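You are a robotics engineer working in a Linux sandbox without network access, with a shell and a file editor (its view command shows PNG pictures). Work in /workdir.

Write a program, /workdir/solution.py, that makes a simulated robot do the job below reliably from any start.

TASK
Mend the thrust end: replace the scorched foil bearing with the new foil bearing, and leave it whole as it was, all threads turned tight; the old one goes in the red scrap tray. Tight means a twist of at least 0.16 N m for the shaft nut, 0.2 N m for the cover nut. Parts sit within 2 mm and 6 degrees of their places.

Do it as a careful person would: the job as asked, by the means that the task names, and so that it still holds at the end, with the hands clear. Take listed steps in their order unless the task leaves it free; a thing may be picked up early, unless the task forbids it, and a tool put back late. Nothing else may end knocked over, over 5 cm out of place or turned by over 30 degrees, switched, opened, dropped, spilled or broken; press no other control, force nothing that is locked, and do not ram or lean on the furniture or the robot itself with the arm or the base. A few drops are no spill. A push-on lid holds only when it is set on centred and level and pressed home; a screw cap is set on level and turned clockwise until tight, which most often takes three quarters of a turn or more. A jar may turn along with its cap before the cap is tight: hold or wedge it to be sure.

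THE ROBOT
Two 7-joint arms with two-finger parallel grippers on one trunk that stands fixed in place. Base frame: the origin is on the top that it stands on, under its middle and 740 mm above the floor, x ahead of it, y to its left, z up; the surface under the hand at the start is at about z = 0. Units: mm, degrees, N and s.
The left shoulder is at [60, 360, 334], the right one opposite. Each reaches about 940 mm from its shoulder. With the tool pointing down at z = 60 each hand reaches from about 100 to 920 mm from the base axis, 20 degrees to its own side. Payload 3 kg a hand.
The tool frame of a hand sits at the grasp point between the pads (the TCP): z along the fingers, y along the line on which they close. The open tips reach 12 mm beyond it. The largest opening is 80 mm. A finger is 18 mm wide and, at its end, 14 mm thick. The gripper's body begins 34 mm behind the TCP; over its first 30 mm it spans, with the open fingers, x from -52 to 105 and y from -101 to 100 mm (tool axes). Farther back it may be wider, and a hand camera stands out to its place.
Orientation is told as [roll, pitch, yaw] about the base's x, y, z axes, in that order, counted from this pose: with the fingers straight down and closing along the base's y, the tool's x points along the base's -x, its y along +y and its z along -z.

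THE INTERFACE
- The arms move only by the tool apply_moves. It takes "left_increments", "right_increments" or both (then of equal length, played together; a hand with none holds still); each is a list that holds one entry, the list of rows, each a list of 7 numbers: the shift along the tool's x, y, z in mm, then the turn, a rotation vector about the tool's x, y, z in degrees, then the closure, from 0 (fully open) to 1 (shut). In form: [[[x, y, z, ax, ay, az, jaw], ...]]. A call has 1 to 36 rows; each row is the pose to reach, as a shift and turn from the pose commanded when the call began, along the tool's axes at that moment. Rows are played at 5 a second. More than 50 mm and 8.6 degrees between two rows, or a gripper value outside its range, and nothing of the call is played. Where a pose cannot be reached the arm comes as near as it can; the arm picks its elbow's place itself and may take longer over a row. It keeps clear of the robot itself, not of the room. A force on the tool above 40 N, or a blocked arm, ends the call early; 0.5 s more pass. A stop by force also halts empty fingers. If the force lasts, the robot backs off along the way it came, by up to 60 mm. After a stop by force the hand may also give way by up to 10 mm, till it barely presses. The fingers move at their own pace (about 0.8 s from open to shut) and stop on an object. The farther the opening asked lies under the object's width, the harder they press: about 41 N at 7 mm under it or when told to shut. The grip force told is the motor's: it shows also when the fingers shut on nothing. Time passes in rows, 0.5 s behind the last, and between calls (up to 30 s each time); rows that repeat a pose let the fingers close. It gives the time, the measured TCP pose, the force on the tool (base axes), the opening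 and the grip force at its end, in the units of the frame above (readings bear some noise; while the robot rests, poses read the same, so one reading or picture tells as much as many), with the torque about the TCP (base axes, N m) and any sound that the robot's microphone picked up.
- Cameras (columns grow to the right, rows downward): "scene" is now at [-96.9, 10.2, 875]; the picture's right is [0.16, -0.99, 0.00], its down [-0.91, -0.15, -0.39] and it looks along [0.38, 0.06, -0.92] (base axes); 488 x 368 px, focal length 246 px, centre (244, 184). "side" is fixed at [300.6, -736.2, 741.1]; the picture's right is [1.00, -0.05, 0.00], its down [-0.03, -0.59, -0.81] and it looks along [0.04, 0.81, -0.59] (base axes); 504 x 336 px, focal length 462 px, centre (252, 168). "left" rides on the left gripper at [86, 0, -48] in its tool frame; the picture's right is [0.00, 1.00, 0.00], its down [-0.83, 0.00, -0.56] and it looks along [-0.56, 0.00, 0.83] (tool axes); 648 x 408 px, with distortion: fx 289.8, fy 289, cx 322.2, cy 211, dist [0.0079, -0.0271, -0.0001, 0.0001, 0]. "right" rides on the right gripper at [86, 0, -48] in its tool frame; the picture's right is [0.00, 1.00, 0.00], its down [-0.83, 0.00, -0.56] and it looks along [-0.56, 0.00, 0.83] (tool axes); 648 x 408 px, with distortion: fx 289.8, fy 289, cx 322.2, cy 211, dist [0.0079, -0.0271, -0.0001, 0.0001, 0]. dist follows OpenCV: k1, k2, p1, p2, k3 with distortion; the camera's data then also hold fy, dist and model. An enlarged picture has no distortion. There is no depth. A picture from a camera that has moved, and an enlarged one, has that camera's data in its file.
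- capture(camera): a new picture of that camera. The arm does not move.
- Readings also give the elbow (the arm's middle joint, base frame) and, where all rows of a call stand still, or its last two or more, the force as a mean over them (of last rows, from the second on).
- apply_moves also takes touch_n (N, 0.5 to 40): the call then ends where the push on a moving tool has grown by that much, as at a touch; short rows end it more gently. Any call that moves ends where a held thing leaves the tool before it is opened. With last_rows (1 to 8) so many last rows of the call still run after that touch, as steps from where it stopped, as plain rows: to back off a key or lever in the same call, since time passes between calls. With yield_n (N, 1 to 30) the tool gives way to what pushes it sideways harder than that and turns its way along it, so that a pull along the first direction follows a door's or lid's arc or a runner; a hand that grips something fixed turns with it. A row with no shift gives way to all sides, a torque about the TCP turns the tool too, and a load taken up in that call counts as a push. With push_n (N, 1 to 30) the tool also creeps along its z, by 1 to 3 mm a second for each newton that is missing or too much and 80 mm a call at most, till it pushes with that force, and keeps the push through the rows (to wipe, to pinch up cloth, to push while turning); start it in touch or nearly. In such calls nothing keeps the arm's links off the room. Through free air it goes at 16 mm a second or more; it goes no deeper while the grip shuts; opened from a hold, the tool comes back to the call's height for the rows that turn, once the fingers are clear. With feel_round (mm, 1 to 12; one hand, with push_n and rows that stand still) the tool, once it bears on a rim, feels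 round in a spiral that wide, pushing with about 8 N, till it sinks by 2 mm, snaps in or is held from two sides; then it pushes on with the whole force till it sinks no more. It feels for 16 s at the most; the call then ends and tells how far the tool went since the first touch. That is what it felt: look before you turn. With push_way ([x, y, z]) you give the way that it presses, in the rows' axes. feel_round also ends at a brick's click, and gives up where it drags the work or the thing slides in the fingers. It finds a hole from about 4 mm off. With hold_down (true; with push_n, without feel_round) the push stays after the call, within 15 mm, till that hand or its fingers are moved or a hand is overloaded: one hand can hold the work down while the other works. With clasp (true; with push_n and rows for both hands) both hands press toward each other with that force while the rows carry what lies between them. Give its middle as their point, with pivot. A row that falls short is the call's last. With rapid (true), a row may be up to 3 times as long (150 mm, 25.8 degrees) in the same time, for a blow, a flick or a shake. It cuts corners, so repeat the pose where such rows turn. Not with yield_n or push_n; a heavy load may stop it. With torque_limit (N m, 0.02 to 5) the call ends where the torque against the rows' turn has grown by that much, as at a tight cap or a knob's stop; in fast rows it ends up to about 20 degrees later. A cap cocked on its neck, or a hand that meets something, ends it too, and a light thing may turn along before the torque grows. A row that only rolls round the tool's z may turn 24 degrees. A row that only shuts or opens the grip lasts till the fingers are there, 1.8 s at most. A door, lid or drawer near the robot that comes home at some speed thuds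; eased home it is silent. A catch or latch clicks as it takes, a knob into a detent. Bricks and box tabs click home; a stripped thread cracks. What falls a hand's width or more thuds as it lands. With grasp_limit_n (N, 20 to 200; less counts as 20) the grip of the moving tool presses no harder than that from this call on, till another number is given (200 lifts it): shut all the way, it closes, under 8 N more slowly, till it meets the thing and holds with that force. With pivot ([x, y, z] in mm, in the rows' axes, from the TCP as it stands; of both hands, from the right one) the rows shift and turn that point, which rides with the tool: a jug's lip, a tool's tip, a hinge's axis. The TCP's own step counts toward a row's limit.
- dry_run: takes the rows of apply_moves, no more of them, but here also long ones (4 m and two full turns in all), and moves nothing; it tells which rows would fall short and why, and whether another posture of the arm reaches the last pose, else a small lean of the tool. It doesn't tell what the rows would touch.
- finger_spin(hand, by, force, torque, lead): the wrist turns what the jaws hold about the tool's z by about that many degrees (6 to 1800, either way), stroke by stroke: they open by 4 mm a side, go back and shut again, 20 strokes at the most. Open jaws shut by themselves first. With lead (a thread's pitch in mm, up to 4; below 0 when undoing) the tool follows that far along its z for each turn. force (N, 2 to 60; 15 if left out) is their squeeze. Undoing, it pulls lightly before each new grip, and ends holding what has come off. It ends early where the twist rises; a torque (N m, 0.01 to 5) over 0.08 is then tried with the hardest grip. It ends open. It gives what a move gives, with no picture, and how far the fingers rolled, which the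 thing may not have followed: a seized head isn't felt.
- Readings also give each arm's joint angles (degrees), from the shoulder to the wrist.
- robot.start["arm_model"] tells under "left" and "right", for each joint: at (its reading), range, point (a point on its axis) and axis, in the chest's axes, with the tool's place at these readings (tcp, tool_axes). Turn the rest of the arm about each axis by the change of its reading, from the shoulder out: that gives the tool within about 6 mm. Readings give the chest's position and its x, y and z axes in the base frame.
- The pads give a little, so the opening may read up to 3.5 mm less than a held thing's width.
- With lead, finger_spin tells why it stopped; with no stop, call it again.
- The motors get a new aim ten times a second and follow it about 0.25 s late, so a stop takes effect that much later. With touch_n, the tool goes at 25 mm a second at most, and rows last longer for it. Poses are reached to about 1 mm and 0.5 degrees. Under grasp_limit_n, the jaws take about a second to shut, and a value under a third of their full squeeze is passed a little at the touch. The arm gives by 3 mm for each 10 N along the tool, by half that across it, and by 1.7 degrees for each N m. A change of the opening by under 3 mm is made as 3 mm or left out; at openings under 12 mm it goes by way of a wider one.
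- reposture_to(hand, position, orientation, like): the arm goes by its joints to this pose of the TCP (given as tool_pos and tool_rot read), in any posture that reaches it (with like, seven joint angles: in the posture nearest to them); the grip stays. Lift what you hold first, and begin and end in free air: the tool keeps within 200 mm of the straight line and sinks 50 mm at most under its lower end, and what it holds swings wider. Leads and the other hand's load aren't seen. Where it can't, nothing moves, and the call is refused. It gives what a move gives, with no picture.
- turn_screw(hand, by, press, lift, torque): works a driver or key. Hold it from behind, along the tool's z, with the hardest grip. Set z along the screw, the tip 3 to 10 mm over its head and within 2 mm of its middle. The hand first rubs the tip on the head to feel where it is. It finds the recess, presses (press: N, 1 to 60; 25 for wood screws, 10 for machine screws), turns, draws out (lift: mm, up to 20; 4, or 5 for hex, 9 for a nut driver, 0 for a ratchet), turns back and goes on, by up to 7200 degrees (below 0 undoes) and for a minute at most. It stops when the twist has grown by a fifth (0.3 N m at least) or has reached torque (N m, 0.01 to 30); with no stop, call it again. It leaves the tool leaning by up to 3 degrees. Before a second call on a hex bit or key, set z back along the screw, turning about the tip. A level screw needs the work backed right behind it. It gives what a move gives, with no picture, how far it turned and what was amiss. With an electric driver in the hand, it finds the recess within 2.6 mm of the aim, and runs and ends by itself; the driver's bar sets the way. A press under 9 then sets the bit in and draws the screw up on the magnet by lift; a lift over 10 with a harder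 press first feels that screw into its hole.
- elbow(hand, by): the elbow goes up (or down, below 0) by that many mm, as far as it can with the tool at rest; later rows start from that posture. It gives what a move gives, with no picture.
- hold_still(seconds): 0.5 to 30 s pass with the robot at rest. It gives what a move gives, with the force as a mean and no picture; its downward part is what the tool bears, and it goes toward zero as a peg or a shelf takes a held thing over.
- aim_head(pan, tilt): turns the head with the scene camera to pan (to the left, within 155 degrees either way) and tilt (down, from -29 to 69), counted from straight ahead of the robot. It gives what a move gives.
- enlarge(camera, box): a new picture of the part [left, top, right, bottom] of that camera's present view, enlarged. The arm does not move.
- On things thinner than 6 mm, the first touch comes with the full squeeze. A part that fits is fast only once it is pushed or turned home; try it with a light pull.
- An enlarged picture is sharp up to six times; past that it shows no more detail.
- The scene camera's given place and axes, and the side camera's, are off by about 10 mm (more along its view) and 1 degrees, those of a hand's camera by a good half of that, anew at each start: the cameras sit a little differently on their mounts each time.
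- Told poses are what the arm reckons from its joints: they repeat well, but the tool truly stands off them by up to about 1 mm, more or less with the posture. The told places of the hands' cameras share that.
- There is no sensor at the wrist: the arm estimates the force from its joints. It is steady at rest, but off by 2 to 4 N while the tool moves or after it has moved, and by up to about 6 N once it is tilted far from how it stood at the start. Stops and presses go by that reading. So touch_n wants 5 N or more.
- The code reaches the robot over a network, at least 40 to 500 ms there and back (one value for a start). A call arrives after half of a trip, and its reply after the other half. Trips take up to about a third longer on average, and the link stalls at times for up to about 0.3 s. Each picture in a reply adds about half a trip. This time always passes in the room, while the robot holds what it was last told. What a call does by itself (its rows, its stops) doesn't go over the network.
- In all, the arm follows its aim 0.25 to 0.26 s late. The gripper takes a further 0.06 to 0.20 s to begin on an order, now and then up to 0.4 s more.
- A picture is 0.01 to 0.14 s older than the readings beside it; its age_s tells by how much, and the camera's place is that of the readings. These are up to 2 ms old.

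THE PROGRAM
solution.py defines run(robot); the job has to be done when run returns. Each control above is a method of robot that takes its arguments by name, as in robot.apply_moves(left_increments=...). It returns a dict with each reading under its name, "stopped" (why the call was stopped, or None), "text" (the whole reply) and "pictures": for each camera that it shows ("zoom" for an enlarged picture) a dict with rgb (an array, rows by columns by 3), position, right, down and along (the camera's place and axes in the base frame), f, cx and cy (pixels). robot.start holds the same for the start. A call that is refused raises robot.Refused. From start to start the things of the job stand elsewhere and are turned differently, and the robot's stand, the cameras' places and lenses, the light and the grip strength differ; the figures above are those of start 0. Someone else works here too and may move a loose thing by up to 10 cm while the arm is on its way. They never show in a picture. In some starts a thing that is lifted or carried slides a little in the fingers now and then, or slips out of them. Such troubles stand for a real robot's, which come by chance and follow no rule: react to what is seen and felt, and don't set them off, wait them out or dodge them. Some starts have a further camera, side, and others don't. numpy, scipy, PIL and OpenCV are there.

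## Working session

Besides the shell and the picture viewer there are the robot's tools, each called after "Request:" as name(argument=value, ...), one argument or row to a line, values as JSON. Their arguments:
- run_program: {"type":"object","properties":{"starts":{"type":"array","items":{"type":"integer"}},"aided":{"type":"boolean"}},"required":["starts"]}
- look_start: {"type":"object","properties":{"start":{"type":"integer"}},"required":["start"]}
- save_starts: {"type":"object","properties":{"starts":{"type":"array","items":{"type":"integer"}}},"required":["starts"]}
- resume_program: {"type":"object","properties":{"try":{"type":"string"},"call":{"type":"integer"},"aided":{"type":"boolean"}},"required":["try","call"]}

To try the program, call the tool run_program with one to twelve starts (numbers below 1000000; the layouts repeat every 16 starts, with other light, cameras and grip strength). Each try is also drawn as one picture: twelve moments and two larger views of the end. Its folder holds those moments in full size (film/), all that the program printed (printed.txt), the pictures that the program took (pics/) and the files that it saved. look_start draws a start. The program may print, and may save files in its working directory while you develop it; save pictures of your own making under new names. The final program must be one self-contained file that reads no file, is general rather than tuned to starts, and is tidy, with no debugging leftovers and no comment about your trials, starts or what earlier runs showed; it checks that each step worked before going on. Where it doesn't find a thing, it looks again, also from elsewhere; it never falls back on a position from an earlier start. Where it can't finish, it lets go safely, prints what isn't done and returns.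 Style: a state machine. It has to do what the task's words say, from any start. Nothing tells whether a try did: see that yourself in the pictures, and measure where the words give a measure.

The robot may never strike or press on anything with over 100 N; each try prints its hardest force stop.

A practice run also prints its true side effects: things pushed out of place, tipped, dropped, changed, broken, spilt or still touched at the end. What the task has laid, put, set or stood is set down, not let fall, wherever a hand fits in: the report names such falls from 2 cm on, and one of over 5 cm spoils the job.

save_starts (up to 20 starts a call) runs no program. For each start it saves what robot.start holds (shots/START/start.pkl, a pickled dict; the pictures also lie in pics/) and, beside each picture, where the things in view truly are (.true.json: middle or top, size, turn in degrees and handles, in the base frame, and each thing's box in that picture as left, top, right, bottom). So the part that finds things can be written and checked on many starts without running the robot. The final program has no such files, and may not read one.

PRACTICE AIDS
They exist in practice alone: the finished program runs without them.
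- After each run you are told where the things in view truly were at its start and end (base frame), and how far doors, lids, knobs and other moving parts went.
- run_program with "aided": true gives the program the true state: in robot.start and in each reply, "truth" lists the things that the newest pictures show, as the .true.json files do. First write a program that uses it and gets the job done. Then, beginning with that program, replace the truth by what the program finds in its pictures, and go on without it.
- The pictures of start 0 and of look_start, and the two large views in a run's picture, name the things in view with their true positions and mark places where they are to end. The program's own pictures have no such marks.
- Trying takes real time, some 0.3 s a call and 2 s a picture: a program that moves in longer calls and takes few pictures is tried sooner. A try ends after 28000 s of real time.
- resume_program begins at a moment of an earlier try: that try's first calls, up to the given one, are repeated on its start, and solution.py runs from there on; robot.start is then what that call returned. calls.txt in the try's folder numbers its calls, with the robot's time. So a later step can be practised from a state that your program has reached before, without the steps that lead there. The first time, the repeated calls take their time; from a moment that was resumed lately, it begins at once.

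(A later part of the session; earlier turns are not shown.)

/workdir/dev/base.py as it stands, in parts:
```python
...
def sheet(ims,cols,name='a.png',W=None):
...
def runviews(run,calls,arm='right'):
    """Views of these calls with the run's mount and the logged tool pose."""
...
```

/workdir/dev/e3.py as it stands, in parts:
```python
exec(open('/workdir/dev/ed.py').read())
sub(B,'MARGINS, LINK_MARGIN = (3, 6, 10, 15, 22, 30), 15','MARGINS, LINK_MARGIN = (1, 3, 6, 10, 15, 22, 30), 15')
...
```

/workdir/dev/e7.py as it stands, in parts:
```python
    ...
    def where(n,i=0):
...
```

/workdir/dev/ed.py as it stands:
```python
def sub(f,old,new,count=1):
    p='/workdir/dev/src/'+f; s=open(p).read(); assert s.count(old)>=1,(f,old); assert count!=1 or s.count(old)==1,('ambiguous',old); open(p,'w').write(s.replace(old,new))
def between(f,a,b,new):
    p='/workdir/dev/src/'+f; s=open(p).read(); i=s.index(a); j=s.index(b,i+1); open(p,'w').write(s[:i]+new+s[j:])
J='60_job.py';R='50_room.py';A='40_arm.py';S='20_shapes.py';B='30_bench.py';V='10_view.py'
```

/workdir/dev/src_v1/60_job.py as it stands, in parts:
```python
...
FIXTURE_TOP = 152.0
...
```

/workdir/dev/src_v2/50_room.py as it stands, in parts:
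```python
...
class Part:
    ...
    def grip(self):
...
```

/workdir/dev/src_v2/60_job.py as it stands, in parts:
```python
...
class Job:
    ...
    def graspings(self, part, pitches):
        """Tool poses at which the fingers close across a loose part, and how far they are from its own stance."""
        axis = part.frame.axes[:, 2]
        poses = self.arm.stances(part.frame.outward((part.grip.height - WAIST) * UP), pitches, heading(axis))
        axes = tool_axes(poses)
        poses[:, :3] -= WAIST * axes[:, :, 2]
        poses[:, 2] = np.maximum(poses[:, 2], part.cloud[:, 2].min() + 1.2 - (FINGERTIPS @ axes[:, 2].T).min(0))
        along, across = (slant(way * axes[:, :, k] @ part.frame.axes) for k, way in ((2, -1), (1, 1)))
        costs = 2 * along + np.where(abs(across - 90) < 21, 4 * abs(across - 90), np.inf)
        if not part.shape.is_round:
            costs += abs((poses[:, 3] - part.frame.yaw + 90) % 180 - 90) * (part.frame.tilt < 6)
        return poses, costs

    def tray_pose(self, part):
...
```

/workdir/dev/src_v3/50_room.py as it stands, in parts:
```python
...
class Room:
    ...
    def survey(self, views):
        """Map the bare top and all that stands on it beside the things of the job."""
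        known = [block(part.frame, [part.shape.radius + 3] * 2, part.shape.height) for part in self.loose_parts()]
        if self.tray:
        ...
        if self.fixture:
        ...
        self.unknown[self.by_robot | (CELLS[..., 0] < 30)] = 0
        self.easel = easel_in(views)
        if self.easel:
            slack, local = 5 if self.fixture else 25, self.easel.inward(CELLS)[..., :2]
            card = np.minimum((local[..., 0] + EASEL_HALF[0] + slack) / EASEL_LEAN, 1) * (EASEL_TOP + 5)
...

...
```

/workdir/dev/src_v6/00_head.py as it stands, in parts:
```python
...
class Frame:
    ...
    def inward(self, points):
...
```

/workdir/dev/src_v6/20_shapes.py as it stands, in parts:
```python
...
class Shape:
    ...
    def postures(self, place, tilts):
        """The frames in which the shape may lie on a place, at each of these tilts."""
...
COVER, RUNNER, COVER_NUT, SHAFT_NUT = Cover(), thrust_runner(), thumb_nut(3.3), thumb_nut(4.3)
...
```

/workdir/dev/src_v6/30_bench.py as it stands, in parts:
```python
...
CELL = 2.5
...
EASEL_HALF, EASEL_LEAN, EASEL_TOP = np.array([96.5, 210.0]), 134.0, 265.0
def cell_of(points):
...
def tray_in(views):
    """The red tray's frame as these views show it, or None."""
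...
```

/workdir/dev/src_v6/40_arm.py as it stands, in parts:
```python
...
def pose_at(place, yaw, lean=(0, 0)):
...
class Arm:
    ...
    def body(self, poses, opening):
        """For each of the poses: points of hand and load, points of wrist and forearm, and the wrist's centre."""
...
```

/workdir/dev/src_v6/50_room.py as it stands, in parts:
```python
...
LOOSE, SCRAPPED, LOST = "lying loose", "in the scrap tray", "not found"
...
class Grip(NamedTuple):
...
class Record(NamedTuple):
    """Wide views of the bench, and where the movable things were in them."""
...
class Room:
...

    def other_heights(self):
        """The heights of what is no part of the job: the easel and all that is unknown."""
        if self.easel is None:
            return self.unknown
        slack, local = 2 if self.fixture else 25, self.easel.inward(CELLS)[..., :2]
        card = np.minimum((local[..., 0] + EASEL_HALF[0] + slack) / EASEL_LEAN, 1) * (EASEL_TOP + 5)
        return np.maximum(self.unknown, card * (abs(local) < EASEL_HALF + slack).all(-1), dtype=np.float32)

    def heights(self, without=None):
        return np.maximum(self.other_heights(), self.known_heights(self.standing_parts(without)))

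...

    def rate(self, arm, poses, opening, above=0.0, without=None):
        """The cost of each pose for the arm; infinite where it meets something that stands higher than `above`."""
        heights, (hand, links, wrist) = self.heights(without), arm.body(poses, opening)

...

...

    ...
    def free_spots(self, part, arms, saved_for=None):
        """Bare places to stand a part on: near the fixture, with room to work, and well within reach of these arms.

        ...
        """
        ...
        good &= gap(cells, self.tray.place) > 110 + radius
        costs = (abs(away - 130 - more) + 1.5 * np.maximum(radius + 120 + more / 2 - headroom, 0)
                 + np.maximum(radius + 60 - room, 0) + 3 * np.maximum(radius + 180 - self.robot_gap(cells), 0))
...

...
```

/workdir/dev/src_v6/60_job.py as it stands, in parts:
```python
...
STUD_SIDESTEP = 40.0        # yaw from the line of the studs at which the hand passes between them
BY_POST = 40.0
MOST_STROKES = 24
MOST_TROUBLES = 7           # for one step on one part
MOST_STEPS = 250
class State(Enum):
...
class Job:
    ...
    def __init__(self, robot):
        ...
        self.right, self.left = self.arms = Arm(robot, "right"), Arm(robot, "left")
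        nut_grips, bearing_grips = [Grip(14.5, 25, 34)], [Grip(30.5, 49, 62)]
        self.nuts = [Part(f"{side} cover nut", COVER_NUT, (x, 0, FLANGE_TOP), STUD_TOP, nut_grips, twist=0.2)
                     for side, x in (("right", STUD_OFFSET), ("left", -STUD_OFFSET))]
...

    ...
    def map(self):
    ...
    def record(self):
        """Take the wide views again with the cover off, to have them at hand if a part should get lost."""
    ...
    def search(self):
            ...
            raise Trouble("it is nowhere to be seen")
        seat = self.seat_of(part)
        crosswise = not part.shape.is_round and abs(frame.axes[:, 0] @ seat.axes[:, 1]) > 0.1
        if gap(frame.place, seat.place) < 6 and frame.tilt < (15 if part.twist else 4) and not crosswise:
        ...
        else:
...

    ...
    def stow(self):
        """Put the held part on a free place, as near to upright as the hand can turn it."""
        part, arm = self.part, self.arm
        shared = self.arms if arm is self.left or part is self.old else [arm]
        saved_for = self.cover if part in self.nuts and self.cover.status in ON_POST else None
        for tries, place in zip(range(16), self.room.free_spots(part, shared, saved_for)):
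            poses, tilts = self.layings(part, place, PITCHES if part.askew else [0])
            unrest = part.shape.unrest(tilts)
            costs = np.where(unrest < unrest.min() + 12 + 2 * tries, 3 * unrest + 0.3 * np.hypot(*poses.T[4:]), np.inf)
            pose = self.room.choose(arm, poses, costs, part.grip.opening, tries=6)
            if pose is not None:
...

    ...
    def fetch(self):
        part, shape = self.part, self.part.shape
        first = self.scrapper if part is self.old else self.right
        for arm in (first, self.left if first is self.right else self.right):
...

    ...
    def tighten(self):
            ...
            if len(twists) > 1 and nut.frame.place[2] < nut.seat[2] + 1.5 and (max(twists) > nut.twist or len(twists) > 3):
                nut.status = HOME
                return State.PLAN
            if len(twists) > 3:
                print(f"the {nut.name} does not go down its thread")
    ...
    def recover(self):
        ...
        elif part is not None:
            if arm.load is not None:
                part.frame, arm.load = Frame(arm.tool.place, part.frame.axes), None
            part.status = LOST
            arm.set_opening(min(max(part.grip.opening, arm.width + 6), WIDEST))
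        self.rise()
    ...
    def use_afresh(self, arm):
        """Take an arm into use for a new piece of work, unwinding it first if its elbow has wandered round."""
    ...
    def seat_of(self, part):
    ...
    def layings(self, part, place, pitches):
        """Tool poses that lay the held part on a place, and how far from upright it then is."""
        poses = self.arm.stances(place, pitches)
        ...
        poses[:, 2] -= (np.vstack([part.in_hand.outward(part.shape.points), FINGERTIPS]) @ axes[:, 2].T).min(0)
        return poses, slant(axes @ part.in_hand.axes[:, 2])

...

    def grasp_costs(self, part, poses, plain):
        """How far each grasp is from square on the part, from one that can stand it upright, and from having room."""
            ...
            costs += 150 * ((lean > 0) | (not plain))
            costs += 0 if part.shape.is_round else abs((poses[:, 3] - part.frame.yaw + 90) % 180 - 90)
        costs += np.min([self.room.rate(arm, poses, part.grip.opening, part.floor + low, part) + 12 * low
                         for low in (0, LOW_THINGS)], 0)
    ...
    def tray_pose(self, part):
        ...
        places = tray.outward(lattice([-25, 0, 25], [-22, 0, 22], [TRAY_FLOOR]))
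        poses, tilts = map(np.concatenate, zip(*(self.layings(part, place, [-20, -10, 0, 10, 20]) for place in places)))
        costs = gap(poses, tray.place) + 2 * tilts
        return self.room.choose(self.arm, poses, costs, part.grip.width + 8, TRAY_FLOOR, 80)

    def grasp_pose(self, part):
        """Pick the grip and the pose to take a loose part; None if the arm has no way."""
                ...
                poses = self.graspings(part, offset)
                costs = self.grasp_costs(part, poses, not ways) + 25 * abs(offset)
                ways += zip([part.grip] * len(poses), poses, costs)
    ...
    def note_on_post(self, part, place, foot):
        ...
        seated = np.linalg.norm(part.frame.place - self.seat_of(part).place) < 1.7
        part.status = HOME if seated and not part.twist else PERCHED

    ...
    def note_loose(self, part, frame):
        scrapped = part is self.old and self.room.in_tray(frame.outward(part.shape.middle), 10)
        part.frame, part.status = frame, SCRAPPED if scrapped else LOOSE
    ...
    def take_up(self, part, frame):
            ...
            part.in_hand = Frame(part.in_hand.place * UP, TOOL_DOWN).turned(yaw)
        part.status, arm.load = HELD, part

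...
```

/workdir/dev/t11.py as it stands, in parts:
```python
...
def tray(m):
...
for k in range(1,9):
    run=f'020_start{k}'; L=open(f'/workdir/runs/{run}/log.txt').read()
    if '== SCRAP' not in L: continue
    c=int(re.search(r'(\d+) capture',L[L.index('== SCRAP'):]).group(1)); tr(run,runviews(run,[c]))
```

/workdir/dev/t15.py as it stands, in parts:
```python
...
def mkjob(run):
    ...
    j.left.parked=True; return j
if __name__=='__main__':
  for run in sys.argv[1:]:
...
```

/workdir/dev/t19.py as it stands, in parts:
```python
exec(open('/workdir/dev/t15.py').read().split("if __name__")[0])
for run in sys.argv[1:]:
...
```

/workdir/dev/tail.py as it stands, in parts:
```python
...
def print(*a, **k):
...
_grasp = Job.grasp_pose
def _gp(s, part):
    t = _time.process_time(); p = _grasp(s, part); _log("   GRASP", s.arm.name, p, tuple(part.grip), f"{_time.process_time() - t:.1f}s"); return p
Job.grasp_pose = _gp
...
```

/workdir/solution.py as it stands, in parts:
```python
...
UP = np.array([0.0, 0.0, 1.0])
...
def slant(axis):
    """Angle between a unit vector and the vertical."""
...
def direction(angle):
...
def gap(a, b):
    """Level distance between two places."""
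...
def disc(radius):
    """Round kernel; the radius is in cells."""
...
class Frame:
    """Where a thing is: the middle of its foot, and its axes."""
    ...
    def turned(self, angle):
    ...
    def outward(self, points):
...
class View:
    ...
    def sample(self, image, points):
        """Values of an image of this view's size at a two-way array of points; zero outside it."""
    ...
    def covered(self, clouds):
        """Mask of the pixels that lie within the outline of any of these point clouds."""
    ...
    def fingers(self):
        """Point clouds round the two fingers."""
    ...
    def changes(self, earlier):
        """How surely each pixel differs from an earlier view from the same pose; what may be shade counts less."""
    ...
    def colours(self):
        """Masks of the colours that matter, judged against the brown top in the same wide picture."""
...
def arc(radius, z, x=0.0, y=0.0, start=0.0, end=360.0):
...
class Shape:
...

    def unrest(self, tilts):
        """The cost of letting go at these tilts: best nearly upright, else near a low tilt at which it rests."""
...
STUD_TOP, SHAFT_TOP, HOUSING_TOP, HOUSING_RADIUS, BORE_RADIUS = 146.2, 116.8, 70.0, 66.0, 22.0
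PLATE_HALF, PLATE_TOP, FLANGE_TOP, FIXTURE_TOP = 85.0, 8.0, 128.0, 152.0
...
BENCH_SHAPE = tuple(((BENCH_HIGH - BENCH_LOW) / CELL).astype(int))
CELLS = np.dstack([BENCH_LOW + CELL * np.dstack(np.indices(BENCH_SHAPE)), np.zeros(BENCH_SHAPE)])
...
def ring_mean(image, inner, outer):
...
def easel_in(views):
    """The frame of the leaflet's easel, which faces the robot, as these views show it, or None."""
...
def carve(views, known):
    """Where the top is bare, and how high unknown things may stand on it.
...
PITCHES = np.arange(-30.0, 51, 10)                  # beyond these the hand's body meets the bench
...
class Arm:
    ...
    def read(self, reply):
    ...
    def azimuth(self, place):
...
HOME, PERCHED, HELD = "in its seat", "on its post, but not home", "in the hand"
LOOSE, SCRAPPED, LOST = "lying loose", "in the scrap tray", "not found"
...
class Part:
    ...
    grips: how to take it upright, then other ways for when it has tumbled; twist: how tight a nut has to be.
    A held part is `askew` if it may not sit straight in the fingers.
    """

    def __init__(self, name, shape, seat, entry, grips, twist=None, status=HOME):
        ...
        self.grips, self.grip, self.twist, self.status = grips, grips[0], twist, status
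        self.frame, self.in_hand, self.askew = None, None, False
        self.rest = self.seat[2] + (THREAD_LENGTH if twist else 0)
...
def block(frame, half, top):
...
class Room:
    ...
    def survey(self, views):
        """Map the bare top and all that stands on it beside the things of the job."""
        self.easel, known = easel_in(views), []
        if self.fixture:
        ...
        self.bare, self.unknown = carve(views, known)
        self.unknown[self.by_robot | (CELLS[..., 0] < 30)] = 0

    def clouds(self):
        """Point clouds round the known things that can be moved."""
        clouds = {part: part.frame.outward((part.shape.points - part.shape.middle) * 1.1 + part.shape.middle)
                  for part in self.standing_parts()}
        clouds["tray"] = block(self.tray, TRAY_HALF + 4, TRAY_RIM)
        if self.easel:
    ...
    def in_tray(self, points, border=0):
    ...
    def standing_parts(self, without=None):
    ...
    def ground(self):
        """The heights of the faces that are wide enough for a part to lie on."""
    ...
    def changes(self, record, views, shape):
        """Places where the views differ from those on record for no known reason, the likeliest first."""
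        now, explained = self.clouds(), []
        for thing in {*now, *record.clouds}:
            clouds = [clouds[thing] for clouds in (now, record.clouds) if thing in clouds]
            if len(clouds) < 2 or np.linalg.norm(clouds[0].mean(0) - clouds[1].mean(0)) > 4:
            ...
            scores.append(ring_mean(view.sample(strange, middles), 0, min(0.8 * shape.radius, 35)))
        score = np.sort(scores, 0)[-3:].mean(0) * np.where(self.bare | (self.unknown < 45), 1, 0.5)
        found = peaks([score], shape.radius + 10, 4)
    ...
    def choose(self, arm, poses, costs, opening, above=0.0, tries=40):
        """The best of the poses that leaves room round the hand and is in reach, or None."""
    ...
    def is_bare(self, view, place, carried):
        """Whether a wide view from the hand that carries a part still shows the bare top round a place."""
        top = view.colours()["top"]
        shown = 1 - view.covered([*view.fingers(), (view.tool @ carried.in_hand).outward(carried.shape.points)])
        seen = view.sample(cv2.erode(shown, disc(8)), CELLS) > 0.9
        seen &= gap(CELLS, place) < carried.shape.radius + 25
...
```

View /workdir/runs/027_start61/film.png

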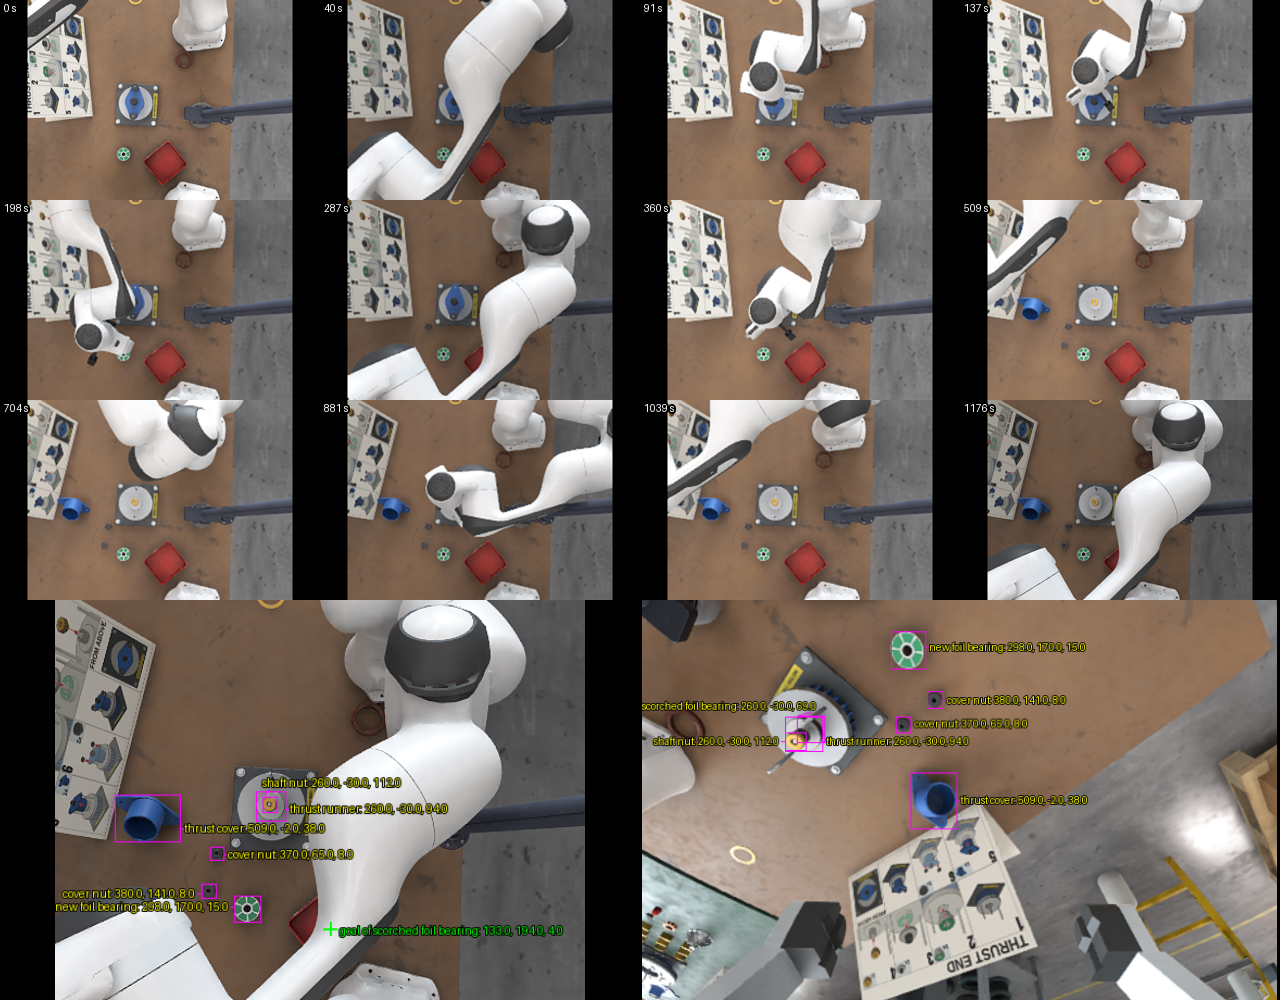

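```bash
cd /workdir && cat > /tmp/e.py <<'E'
exec(open('/workdir/dev/ed.py').read())
# A: look where something used to stand
between(R,'        now, explained = self.clouds(), []','        score = np.sort(scores, 0)','''        now, then = self.clouds(), record.clouds
        moved = [thing for thing in {*now, *then}
                 if thing not in now or thing not in then or np.linalg.norm(now[thing].mean(0) - then[thing].mean(0)) > 4]
        arrived, left = ([clouds[thing] for thing in moved if thing in clouds] for clouds in (now, then))
        middles, scores = CELLS + self.ground()[..., None] * UP + shape.middle, [np.zeros(BENCH_SHAPE)] * 2
        for view in views:
            earlier = min(record.views, key=lambda other: abs(other.pose - view.pose).max())
            hidden, uncovered, known = (cv2.dilate(view.covered(clouds), disc(1))
                                        for clouds in (arrived + view.fingers(), left, [self.fixture_cloud(), *now.values()]))
            strange = np.where(uncovered, 0.6 * (1 - view.colours()["top"]) * (1 - known), view.changes(earlier))
            scores.append(ring_mean(view.sample(strange * (1 - hidden), middles), 0, min(0.8 * shape.radius, 35)))
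''')
sub(R,'"""Places where the views differ from those on record for no known reason, the likeliest first."""',
 '''"""Places where the views differ from those on record for no known reason, the likeliest first.

        Where a thing has left since, the bare top is to be expected.
        """''')
between(R,'        self.easel, known = easel_in(views), []','        self.unknown[self.by_robot','''        self.easel = easel_in(views)
        self.bare, self.unknown = carve(views, [self.fixture_cloud(), *self.clouds().values()] if self.fixture else [])
''')
sub(R,'''    def clouds(self):
''','''    def fixture_cloud(self):
        housing = self.fixture.outward(np.vstack([arc(HOUSING_RADIUS + 3, z) for z in (PLATE_TOP, HOUSING_TOP)]))
        return np.vstack([housing, block(self.fixture, [PLATE_HALF + 2] * 2, PLATE_TOP + 5),
                          block(self.fixture, (68, 35), FIXTURE_TOP)])

    def clouds(self):
''')
sub(R,'''        clouds = {part: part.frame.outward((part.shape.points - part.shape.middle) * 1.1 + part.shape.middle)
                  for part in self.standing_parts()}
''','''        clouds = {part: part.frame.outward(part.shape.grown(1.1)) for part in self.standing_parts()}
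''')
sub(S,'''    def unrest(self, tilts):''','''    def grown(self, scale):
        return (self.points - self.middle) * scale + self.middle

    def unrest(self, tilts):''')
# B
sub(R,'''        top = view.colours()["top"]
        shown = 1 - view.covered([*view.fingers(), (view.tool @ carried.in_hand).outward(carried.shape.points)])
''','''        top, load = view.colours()["top"], carried.shape.grown(1.6 if carried.askew else 1)
        shown = 1 - view.covered([*view.fingers(), (view.tool @ carried.in_hand).outward(load)])
''')
# C
between(J,'            poses, tilts = self.layings(part, place, PITCHES if part.askew','            pose = self.room.choose(arm, poses, costs, part.grip.opening, tries=6)','''            poses, axes = self.layings(part, place, PITCHES if part.askew else [0])
            unrest = part.shape.unrest(slant(axes))
            lengthwise = abs(axes @ direction(arm.azimuth(place))) * (slant(axes) > part.shape.tipping)
            costs = 3 * unrest + 0.3 * np.hypot(*poses.T[4:]) + 80 * lengthwise
            costs[unrest > unrest.min() + 12 + 2 * tries] = np.inf
''')
sub(J,'"""Put the held part on a free place, as near to upright as the hand can turn it."""','''"""Put the held part on a free place, as near to upright as the hand can turn it.

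        What can't be stood up yet is laid across the arm's reach, where the hand can lean to either end of it.
        """''')
sub(J,'"""Tool poses that lay the held part on a place, and how far from upright it then is."""','"""Tool poses that lay the held part on a place, and the way its axis then points."""')
sub(J,'        return poses, slant(axes @ part.in_hand.axes[:, 2])','        return poses, axes @ part.in_hand.axes[:, 2]')
sub(J,'''        poses, tilts = map(np.concatenate, zip(*(self.layings(part, place, [-20, -10, 0, 10, 20]) for place in places)))
        costs = gap(poses, tray.place) + 2 * tilts''','''        poses, axes = map(np.concatenate, zip(*(self.layings(part, place, [-20, -10, 0, 10, 20]) for place in places)))
        costs = gap(poses, tray.place) + 2 * slant(axes)''')
# D
sub(R,'''    A held part is `askew` if it may not sit straight in the fingers.
''','''    A held part is `askew` if it may not sit straight in the fingers. One that `fell` is set down anew wherever it lands.
''')
sub(R,'self.frame, self.in_hand, self.askew = None, None, False','self.frame, self.in_hand, self.askew, self.fell = None, None, False, False')
sub(J,'''            if arm.load is not None:
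                part.frame, arm.load = Frame(arm.tool.place, part.frame.axes), None
            part.status = LOST
''','''            part.status, part.fell = LOST, arm.load is not None
            if part.fell:
                part.frame, arm.load = Frame(arm.tool.place, part.frame.axes), None
''')
sub(J,'part.status = HOME if seated and not part.twist else PERCHED','part.status = HOME if seated and not part.twist and not part.fell else PERCHED')
sub(J,'scrapped = part is self.old and self.room.in_tray(frame.outward(part.shape.middle), 10)','scrapped = part is self.old and not part.fell and self.room.in_tray(frame.outward(part.shape.middle), 10)')
sub(J,'part.status, arm.load = HELD, part','part.status, part.fell, arm.load = HELD, False, part')
# E
sub(J,'''            costs += 0 if part.shape.is_round else abs((poses[:, 3] - part.frame.yaw + 90) % 180 - 90)
''','''            if not part.shape.is_round:
                aside = abs((poses[:, 3] - part.frame.yaw + 180) % 360 - 180)
                costs += np.minimum(aside, 210 - aside)
''')
sub(J,'''        seat = self.seat_of(part)
        crosswise''','''        seat, frame = self.seat_of(part), frame.turned(180 * (frame.axes[:, 0] @ part.frame.axes[:, 0] < 0))
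        crosswise''')
sub(J,'''                part.frame, arm.load = Frame(arm.tool.place, part.frame.axes), None''','''                part.frame, arm.load = Frame(arm.tool.place, (arm.tool @ part.in_hand).axes), None''')
# G
sub(J,'''                nut.status = HOME
                return State.PLAN
''','''                print(f"the {nut.name} stands fast against a twist of {max(twists):.2f} N m")
                nut.status = HOME
                return State.PLAN
''')
E
python3 /tmp/e.py && dev/build.sh && python3 dev/lint.py | grep -v attrs; sed -n 277p solution.py; grep -n "part.frame.outward(part.shape.middle), self.seat_of" -B3 -A3 dev/src/60_job.py
```

```text
1716 lines
undefined set()
unused {'DONE', 'RECOVER', 'tighten', 'give_up', 'SEARCH', 'scrap', 'fetch', 'retire', 'search', 'STOW', 'LIFT_OFF', 'INSPECT', '__matmul__', 'SCRAP', 'UNSCREW', 'lift_off', 'SURVEY', 'GIVE_UP', 'plan', 'CALIBRATE', 'SEAT', 'RETIRE', 'MAP', '_', 'FETCH', 'TIGHTEN', 'RECORD', 'PLAN', 'recover', 'inspect', 'unscrew'}
long [280, 904]

501-
502-    def clues(self, part):
503-        """Places to look for a lost part: where it was last, its post, and where the bench has changed."""
504:        room, last, post = self.room, part.frame.outward(part.shape.middle), self.seat_of(part).place
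505-        yield last
506-        if gap(last, post) >= BY_POST:
507-            yield post
```

```bash
cd /workdir && sed -n '280p;904p' solution.py; grep -l "changes" dev/t*.py; python3 dev/tight.py 026 | awk -F'|' '{print $1 | "cut -c1-14"; print $2}' | grep Tz | head -14; cat dev/t21.py 2>/dev/null | head -40
```

```text
    profile = [(bore + 1, 0), (bore, 1), (bore, 14), (bore + 1, 15), (12, 15), (13, 14), (13, 6), (12, 5), (8, 5), (8, 1), (7, 0)]
                                        for clouds in (arrived + view.fingers(), left, [self.fixture_cloud(), *now.values()]))
 Tz -0.28 -0.15 -0.19 -0.22 0.09 -0.17 g 45.0 yaw ['-177.0', '-118.0', '-58.0', '-117.0']
 Tz -0.12 -0.23 -0.1 -0.15 -0.04 -0.32 g 45.4 yaw ['-29.0', '30.0', '-88.0', '-93.0']
 Tz -0.16 -0.26 -0.24 -0.1 -0.12 -0.24 g 45.4 yaw ['-33.0', '-93.0', '-33.0', '-93.0']
 Tz -0.03 -0.13 0.04 0.01 0.14 -0.16 g 45.2 yaw ['23.0', '83.0', '23.0', '23.0']
 Tz -0.1 -0.1 -0.1 -0.09 0.16 -0.1 g 45.0 yaw ['144.0', '-156.0', '134.0', '133.0']
 Tz 0.01 0.0 0.0 0.06 0.43 -0.03 g 44.3 yaw ['159.0', '133.0', '79.0', '133.0']
 Tz -0.05 0.02 -0.12 -0.08 0.1 -0.29 g 39.9 yaw ['-1.0', '59.0', '119.0', '59.0']
 Tz -0.08 -0.18 -0.14 -0.28 0.12 -0.1 g 40.7 yaw ['21.0', '81.0', '140.0', '8.0']
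 Tz -0.04 -0.16 0.08 -0.11 0.03 -0.18 g 40.2 yaw ['30.0', '8.0', '30.0', '8.0']
 Tz 0.06 0.07 0.07 -0.03 0.41 0.16 g 43.8 yaw ['90.0', '150.0', '-150.0', '149.0']
 Tz 0.22 0.1 0.1 0.12 0.34 0.03 g 44.2 yaw ['18.0', '76.0', '137.0', '14.0']
 Tz 0.29 0.09 0.23 0.03 0.35 -0.02 g 43.8 yaw ['126.0', '14.0', '126.0', '14.0']
 Tz -0.08 -0.23 -0.19 -0.21 -0.12 -0.28 g 51.8 yaw ['88.0', '27.0', '27.0', '27.0']
 Tz -0.17 -0.32 -0.26 -0.29 0.06 -0.34 g 52.5 yaw ['-28.0', '31.0', '91.0', '-7.0']
exec(open('/workdir/dev/base.py').read())
C={'bearing':[], 'runner':[], 'cover':[]}
for d in sorted(glob.glob('/workdir/runs/02[56]_start*')):
    run=d.split('/')[-1]; seen=set()
    if run=='025_start7': continue
    for calls,place,res in exams(run):
        w=res.split()
        if w[0] in C and float(w[1])>0.315 and int(w[-1])>50 and len(calls)==2:
            mid=np.array(re.search(r'\[(.*)\]',res)[1].split(),float); key=(tuple(np.round(mid[:2]/8)),w[-1])
            if key in seen or mid[2]>45 or len(C[w[0]])>5: continue
            try: vs=runviews(run,calls)
            except Exception: continue
            seen.add(key); C[w[0]].append((run,calls,vs,mid,int(w[-1])))
ims=[]
for name,shape in (('bearing',OLD_BEARING),('runner',RUNNER),('cover',COVER)):
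    for run,calls,vs,mid,t in C[name][:(6 if name=='bearing' else 2)]:
        f,sc=fit(vs,shape,shape.postures(at_height(mid,0),[min(shape.tilts,key=lambda x:abs(x-t))]),[6,6,0,0,0,10]); f,sc=fit(vs,shape,[f],[2,2,2,4,4,2]); print(name,run,calls,round(f.tilt),round(sc,2))
        ims.append(draw(vs[0],[(shape,f)])[20:-20,70:-70])
sheet(ims,5,W=390)
```

```bash
cd /workdir && cat > /tmp/e.py <<'E'
exec(open('/workdir/dev/ed.py').read())
sub(S,'''    profile = [(bore + 1, 0), (bore, 1), (bore, 14), (bore + 1, 15), (12, 15), (13, 14), (13, 6), (12, 5), (8, 5), (8, 1), (7, 0)]
''','''    profile = [(bore + 1, 0), (bore, 1), (bore, 14), (bore + 1, 15),
               (12, 15), (13, 14), (13, 6), (12, 5), (8, 5), (8, 1), (7, 0)]
''')
sub(R,'''            hidden, uncovered, known = (cv2.dilate(view.covered(clouds), disc(1))
                                        for clouds in (arrived + view.fingers(), left, [self.fixture_cloud(), *now.values()]))
''','''            hidden, uncovered, known = (cv2.dilate(view.covered(clouds), disc(1)) for clouds in (
                arrived + view.fingers(), left, [self.fixture_cloud(), *now.values()]))
''')
E
python3 /tmp/e.py; cat > dev/t24.py <<'E'
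exec(open('/workdir/dev/t15.py').read().split("if __name__")[0])
run='027_start61'; j=mkjob(run); R=j.room; T=open(f'/workdir/runs/{run}/log.txt').read()
caps=[int(x) for x in re.findall(r'\n(\d+) capture',T)]; print(caps)
first=runviews(run,caps[:7]); R.easel=easel_in(first); R.tray=tray_in(first); rec=Record(first,R.clouds())
for p,xy in zip(j.nuts,((370,65),(380,141))): p.frame=Frame((*xy,0)); p.status=LOOSE
j.cover.status=LOST
now=runviews(run,caps[-7:]); R.easel=easel_in(now); print(R.easel.place)
_p=peaks
def peaks(*a): r=_p(*a); print([(p[:2],round(float(v),2)) for p,v in r]); return r
print(R.changes(rec,now,COVER)); print(R.changes(rec,now,COVER_NUT))
E
python3 dev/t24.py
```

```text
[4, 7, 10, 13, 16, 19, 22, 103, 107, 111, 115, 119, 123, 127, 171, 210, 214, 218, 222, 226, 230, 234, 258, 262, 266, 270, 274, 278, 282, 306, 310, 314, 318, 322, 326, 330, 354, 358, 362, 366, 370, 374, 378, 402, 406, 410, 414, 418, 422, 426, 450, 454, 458, 462, 466, 470, 474, 498, 502, 506, 510, 514, 518, 522]
[ 657.5 -169.5   -0. ]
[(array([505. ,  -7.5]), 0.6), (array([437.5,  27.5]), 0.34), (array([  90. , -257.5]), 0.35), (array([345. , 167.5]), 0.34)]
[array([505. ,  -7.5,   0. ]), array([437.5,  27.5,   0. ]), array([  90. , -257.5,    0. ]), array([345. , 167.5,   0. ])]
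[(array([282.5,  22.5]), 0.91), (array([300. ,   7.5]), 0.6), (array([262.5,  35. ]), 0.51), (array([305.,  30.]), 0.34)]
[array([282.5,  22.5,   0. ]), array([300. ,   7.5,   0. ]), array([262.5,  35. ,   0. ])]
```

```bash
cd /workdir && ls -d runs/02[4-7]_start* | while read d; do [ -f $d/room.pkl ] && echo -n "${d#runs/} "; done; echo; cat > dev/t25.py <<'E'
exec(open('/workdir/dev/t15.py').read().split("if __name__")[0])
def setup(run):
    j=mkjob(run); R=j.room; j.right.aim=pose_at((400,-200,300),60); j.left.aim=pose_at((400,200,300),-60); out=[]
    for p in j.strip_order[:5]:
        pl=next(R.free_spots(p,[j.right],j.cover if p in j.nuts else None)); p.frame=Frame(pl); p.status=LOOSE
        out.append(f'{p.name[:2]}{pl[0]:.0f},{pl[1]:.0f}/{-R.easel.inward(pl)[0]-EASEL_HALF[0]:.0f}')
    return j,out
if __name__=='__main__':
  for run in sys.argv[2:]:
    j,out=setup(run); R=j.room; p=j.nuts[0]; tilt=int(sys.argv[1]); res=[]
    loc=R.easel.inward(R.fixture.place)
    for dy in (-160,-80,0,80,160):
        y=loc[1]+dy
        if abs(y)>215: res.append('  .'); continue
        fs=p.shape.postures(np.zeros(3),[tilt]); f=fs[len(fs)//3]; n=-R.easel.axes[:,0]
        p.frame=Frame(f.place+R.easel.outward([-EASEL_HALF[0],y,0])+n*(1-(f.outward(p.shape.points)@n).min()),f.axes); o=' --'
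        for j.arm in j.arms:
            pose=j.grasp_pose(p)
            if pose is not None: o=f'{j.arm.name[0]}{np.hypot(*pose[4:]):02.0f}'; break
        res.append(o)
    print(run,f'L{int(run.split("start")[1])%16:<2d} lane {-loc[0]-EASEL_HALF[0]:.0f}',*res,'|',*out,flush=True)
E
(time python3 dev/t25.py 0 026_start3{2,3,4,5,6,7,8,9}) > /tmp/a.txt 2>&1 & python3 dev/t25.py 0 026_start4{0,1,4,6} 027_start{58,59,61,63} > /tmp/b.txt 2>&1; wait; cat /tmp/a.txt /tmp/b.txt
```

```text
024_start10 024_start11 024_start13 024_start14 024_start15 024_start4 024_start7 025_start0 025_start1 025_start12 025_start14 025_start2 025_start3 025_start4 025_start5 025_start6 025_start7 025_start8 025_start9 026_start32 026_start33 026_start34 026_start35 026_start36 026_start37 026_start38 026_start39 026_start40 026_start41 026_start44 026_start46 027_start48 027_start49 027_start51 027_start53 027_start55 027_start56 027_start58 027_start59 027_start61 027_start63 
026_start32 L0  lane 192 r20 l10  --  --  -- | ri380,-110/69 le400,0/53 co370,140/87 sh370,-190/76 ru410,-330/31
026_start33 L1  lane 212 r20 r10 r10 r10 r10 | ri320,170/214 le390,180/145 co350,-180/156 sh250,160/283 ru450,100/79
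026_start34 L2  lane 190 r20  --  --  --  -- | ri230,120/230 le340,-150/101 co360,150/103 sh390,30/64 ru350,-240/85
026_start35 L3  lane 132   .   .  --  -- r10 | ri330,110/101 le320,180/128 co410,-300/-81 sh320,-180/36 ru410,-160/-46
026_start36 L4  lane 131  --  --  -- r10 r20 | ri200,130/230 le240,-110/211 co350,-180/107 sh410,-320/59 ru490,-360/-17
026_start37 L5  lane 120  --  --  --  --   . | ri320,170/124 le390,190/57 co320,-180/91 sh180,100/257 ru460,-420/-71
026_start38 L6  lane 139 r40 r10  -- r10  -- | ri270,120/159 le200,130/230 co410,200/39 sh340,90/85 ru320,-180/48
026_start39 L7  lane 133 r40 r10  -- r10 r10 | ri260,120/166 le330,130/100 co440,-430/-133 sh190,100/230 ru360,210/89

real	1m24.072s
user	1m21.132s
sys	0m1.746s
026_start40 L8  lane 202 r10 r10 l10  --  -- | ri230,120/222 le350,-160/121 co360,150/90 sh390,-100/77 ru380,-240/96
026_start41 L9  lane 203 r10 r10 r10 r10 r10 | ri440,30/79 le430,-110/75 co370,-220/125 sh460,-40/52 ru420,-350/62
026_start44 L12 lane 184 r30 l10  --  --   . | ri330,-160/94 le380,50/78 co440,170/37 sh310,230/175 ru360,-240/52
026_start46 L14 lane 148 r30  --  -- r10   . | ri370,160/67 le430,-60/43 co370,-200/125 sh180,110/262 ru410,-340/108
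027_start58 L10 lane 119   . r10  -- l10 r10 | ri310,170/130 le320,-130/100 co400,-260/11 sh380,150/59 ru540,-240/-127
027_start59 L11 lane 166   . r30  -- l10 r10 | ri390,0/66 le410,-150/21 co300,-90/140 sh210,0/243 ru490,-180/-63
027_start61 L13 lane 318 r20 r10 r10 r10   . | ri400,-70/173 le390,40/200 co370,-200/183 sh350,100/249 ru430,130/175
027_start63 L15 lane 202 r10 l10 r10 r10 r10 | ri320,170/206 le390,180/138 co350,-180/142 sh240,150/284 ru440,110/81
```

```bash
cd /workdir && cat > dev/t26.py <<'E'
exec(open('/workdir/dev/t25.py').read().split("if __name__=='__main__':\n  for run in sys.argv[2:]")[0])
for run in sys.argv[2:]:
    j=mkjob(run); R=j.room; j.right.aim=pose_at((400,-200,300),60); j.left.aim=pose_at((400,200,300),-60)
    p=j.nuts[0]; p.status=LOOSE; tilt=int(sys.argv[1]); res=[]; E=R.easel
    p.grips=[Grip(14.5,25,34),Grip(22,25,34)]
    loc=E.inward(R.fixture.place)
    for dy in (-160,-80,0,80,160):
        y=loc[1]+dy
        if abs(y)>215: res.append('      .'); continue
        fs=p.shape.postures(np.zeros(3),[tilt]); f=fs[len(fs)//3]; n=-E.axes[:,0]
        p.frame=Frame(f.place+E.outward([-EASEL_HALF[0],y,0])+n*(1-(f.outward(p.shape.points)@n).min()),f.axes); o='     --'
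        for give in (0,10,20,40):
            R.easel=E@Frame((give,0,0))
            for j.arm in j.arms:
                pose=j.grasp_pose(p)
                if pose is not None: o=f'{give:2d}:{j.arm.name[0]}{np.hypot(*pose[4:]):02.0f}{"h" if p.grip.height>20 else " "}'; break
            if pose is not None: break
        res.append(o)
    print(run,f'L{int(run.split("start")[1])%16:<2d} lane {-loc[0]-EASEL_HALF[0]:.0f}',*res,flush=True)
E
python3 dev/t26.py 0 026_start3{2,4,5,6,7,8} > /tmp/a.txt 2>&1 & python3 dev/t26.py 0 026_start{39,40,44,46} 027_start{58,59} > /tmp/b.txt 2>&1; wait; cat /tmp/a.txt /tmp/b.txt
```

```text
026_start32 L0  lane 192  0:r10h  0:l10h 10:r00h  0:r10h  0:r10h
026_start34 L2  lane 190  0:r10h  0:l10h 10:r00h  0:r10h  0:r10h
026_start35 L3  lane 132       .       . 40:r10h  0:r10h  0:r10h
026_start36 L4  lane 131  0:r10h  0:r10h 40:r10h  0:r10h  0:r10h
026_start37 L5  lane 120  0:r10h  0:r10h      --  0:r10h       .
026_start38 L6  lane 139  0:r10h  0:r10h 40:r10   0:r10h  0:r20h
026_start39 L7  lane 133  0:r40   0:r10h 40:r10h  0:r10h  0:r10h
026_start40 L8  lane 202  0:r10h  0:l10h 10:r00h  0:r10h  0:r10h
026_start44 L12 lane 184  0:r10h  0:r10h 10:r00h  0:r10h       .
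026_start46 L14 lane 148  0:r10h  0:r10h 20:r10h  0:r10h       .
027_start58 L10 lane 119       .  0:r10h      --  0:r10h  0:r10h
027_start59 L11 lane 166       .  0:r10h 10:r00h  0:r10h  0:r10h
```

```bash
cd /workdir && cat > /tmp/e.py <<'E'
exec(open('/workdir/dev/ed.py').read())
sub(J,'''        nut_grips, bearing_grips = [Grip(14.5, 25, 34)], [Grip(30.5, 49, 62)]
''','''        nut_grips, bearing_grips = [Grip(14.5, 25, 34), Grip(22, 25, 34), Grip(3, 15.5, 26)], [Grip(30.5, 49, 62)]
''')
between(J,'        first = self.scrapper if part is self.old else self.right','            if pose is not None:\n                break','''        first, second = self.arms[::-1] if part is self.old and self.scrapper is self.left else self.arms
        for arm, nudge in [(first, 0), (second, 0), *product([first], EASEL_NUDGES)]:
            self.use_afresh(arm)
            pose = self.grasp_pose(part, nudge)
''')
sub(J,'BY_POST = 40.0\n','BY_POST = 40.0\nEASEL_NUDGES = 12, 25, 40   # by how much the hand may ease the leaflet back to get at a part that lies against it\n')
sub(J,'def grasp_costs(self, part, poses, plain):','def grasp_costs(self, part, poses, plain, nudge):')
sub(J,'part.floor + low, part) + 12 * low','part.floor + low, part, nudge) + 12 * low')
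sub(J,'def grasp_pose(self, part):','def grasp_pose(self, part, nudge):')
sub(J,'self.grasp_costs(part, poses, not ways)','self.grasp_costs(part, poses, not ways, nudge)')
sub(R,'''    def other_heights(self):
        """The heights of what is no part of the job: the easel and all that is unknown."""''','''    def other_heights(self, nudge=0):
        """The heights of what is no part of the job: the easel, as if nudged back by so much, and all that is unknown."""''')
sub(R,'self.easel.inward(CELLS)[..., :2]\n','self.easel.inward(CELLS)[..., :2] - [nudge, 0]\n')
sub(R,'''    def heights(self, without=None):
        return np.maximum(self.other_heights(), ''','''    def heights(self, without=None, nudge=0):
        return np.maximum(self.other_heights(nudge), ''')
sub(R,'def rate(self, arm, poses, opening, above=0.0, without=None):','def rate(self, arm, poses, opening, above=0.0, without=None, nudge=0):')
sub(R,'= self.heights(without), arm.body(poses, opening)','= self.heights(without, nudge), arm.body(poses, opening)')
sub(R,'radius + 120 + more / 2 - headroom','radius + 170 + more / 4 - headroom')
E
python3 /tmp/e.py; sed -i 's/def _gp(s, part):/def _gp(s, part, nudge):/; s/p = _grasp(s, part); _log("   GRASP", s.arm.name, p,/p = _grasp(s, part, nudge); _log("   GRASP", s.arm.name, nudge, p,/' dev/tail.py
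sed -i 's/j.grasp_pose(p)/j.grasp_pose(p,0)/' dev/t15.py dev/t18.py dev/t25.py dev/t26.py
cat > dev/t27.py <<'E'
exec(open('/workdir/dev/t25.py').read().split("if __name__=='__main__':\n  for run in sys.argv[2:]")[0])
runs='026_start32 026_start33 026_start34 026_start35 026_start36 026_start37 026_start38 026_start39 026_start40 026_start41 027_start58 027_start59 026_start44 027_start61 026_start46 027_start63'.split()
ims=[]
for run in runs:
    j,out=setup(run); R=j.room; print(run[-2:],*out)
    h=R.heights(); im=np.dstack([np.clip(255-h*1.5,0,255)]*3).astype(np.uint8); im[(~R.bare)&(h==0)]=(200,220,255)
    for k,p in enumerate(j.strip_order[:5]):
        c=cell_of(p.frame.place); cv2.circle(im,(int(c[1]),int(c[0])),int(p.shape.radius/CELL),[(0,0,255),(0,128,255),(255,0,0),(0,200,200),(0,160,0)][k],2)
    ims.append(im[::-1,::-1][20:320,60:530].copy())
sheet(ims,4,W=400)
E
python3 dev/t27.py
```

```text
32 ri180,90/276 le380,-110/69 co370,140/87 sh400,0/53 ru370,-210/75
33 ri320,170/214 le250,160/283 co350,-180/156 sh390,180/145 ru450,100/79
34 ri230,120/230 le340,-150/101 co360,150/103 sh160,140/302 ru410,-420/12
35 ri330,110/101 le320,180/128 co410,-350/-94 sh380,-220/-32 ru150,140/282
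36 ri200,130/230 le240,-110/211 co350,-180/107 sh180,-50/266 ru410,-340/61
37 ri320,170/124 le180,100/257 co320,-180/91 sh220,-100/198 ru410,180/36
38 ri260,120/169 le190,130/240 co410,200/39 sh330,100/97 ru320,-180/48
39 ri260,120/166 le330,130/100 co450,-460/-149 sh190,100/230 ru360,210/89
40 ri230,120/222 le340,-160/131 co360,150/90 sh390,-100/77 ru370,-240/106
41 ri440,30/79 le430,-110/75 co370,-220/125 sh460,-40/52 ru410,-390/69
58 ri280,170/160 le270,-120/150 co410,-300/-2 sh340,-140/79 ru370,170/70
59 ri380,-180/46 le390,0/66 co290,-90/149 sh200,10/255 ru460,-220/-40
44 ri310,230/175 le330,-160/94 co440,170/37 sh380,50/78 ru360,-240/52
61 ri400,-70/173 le390,40/200 co360,-200/193 sh350,100/249 ru430,130/175
46 ri180,110/262 le370,160/67 co370,-200/125 sh430,-60/43 ru410,-340/108
63 ri320,170/206 le240,150/284 co350,-180/142 sh390,180/138 ru440,110/81
```

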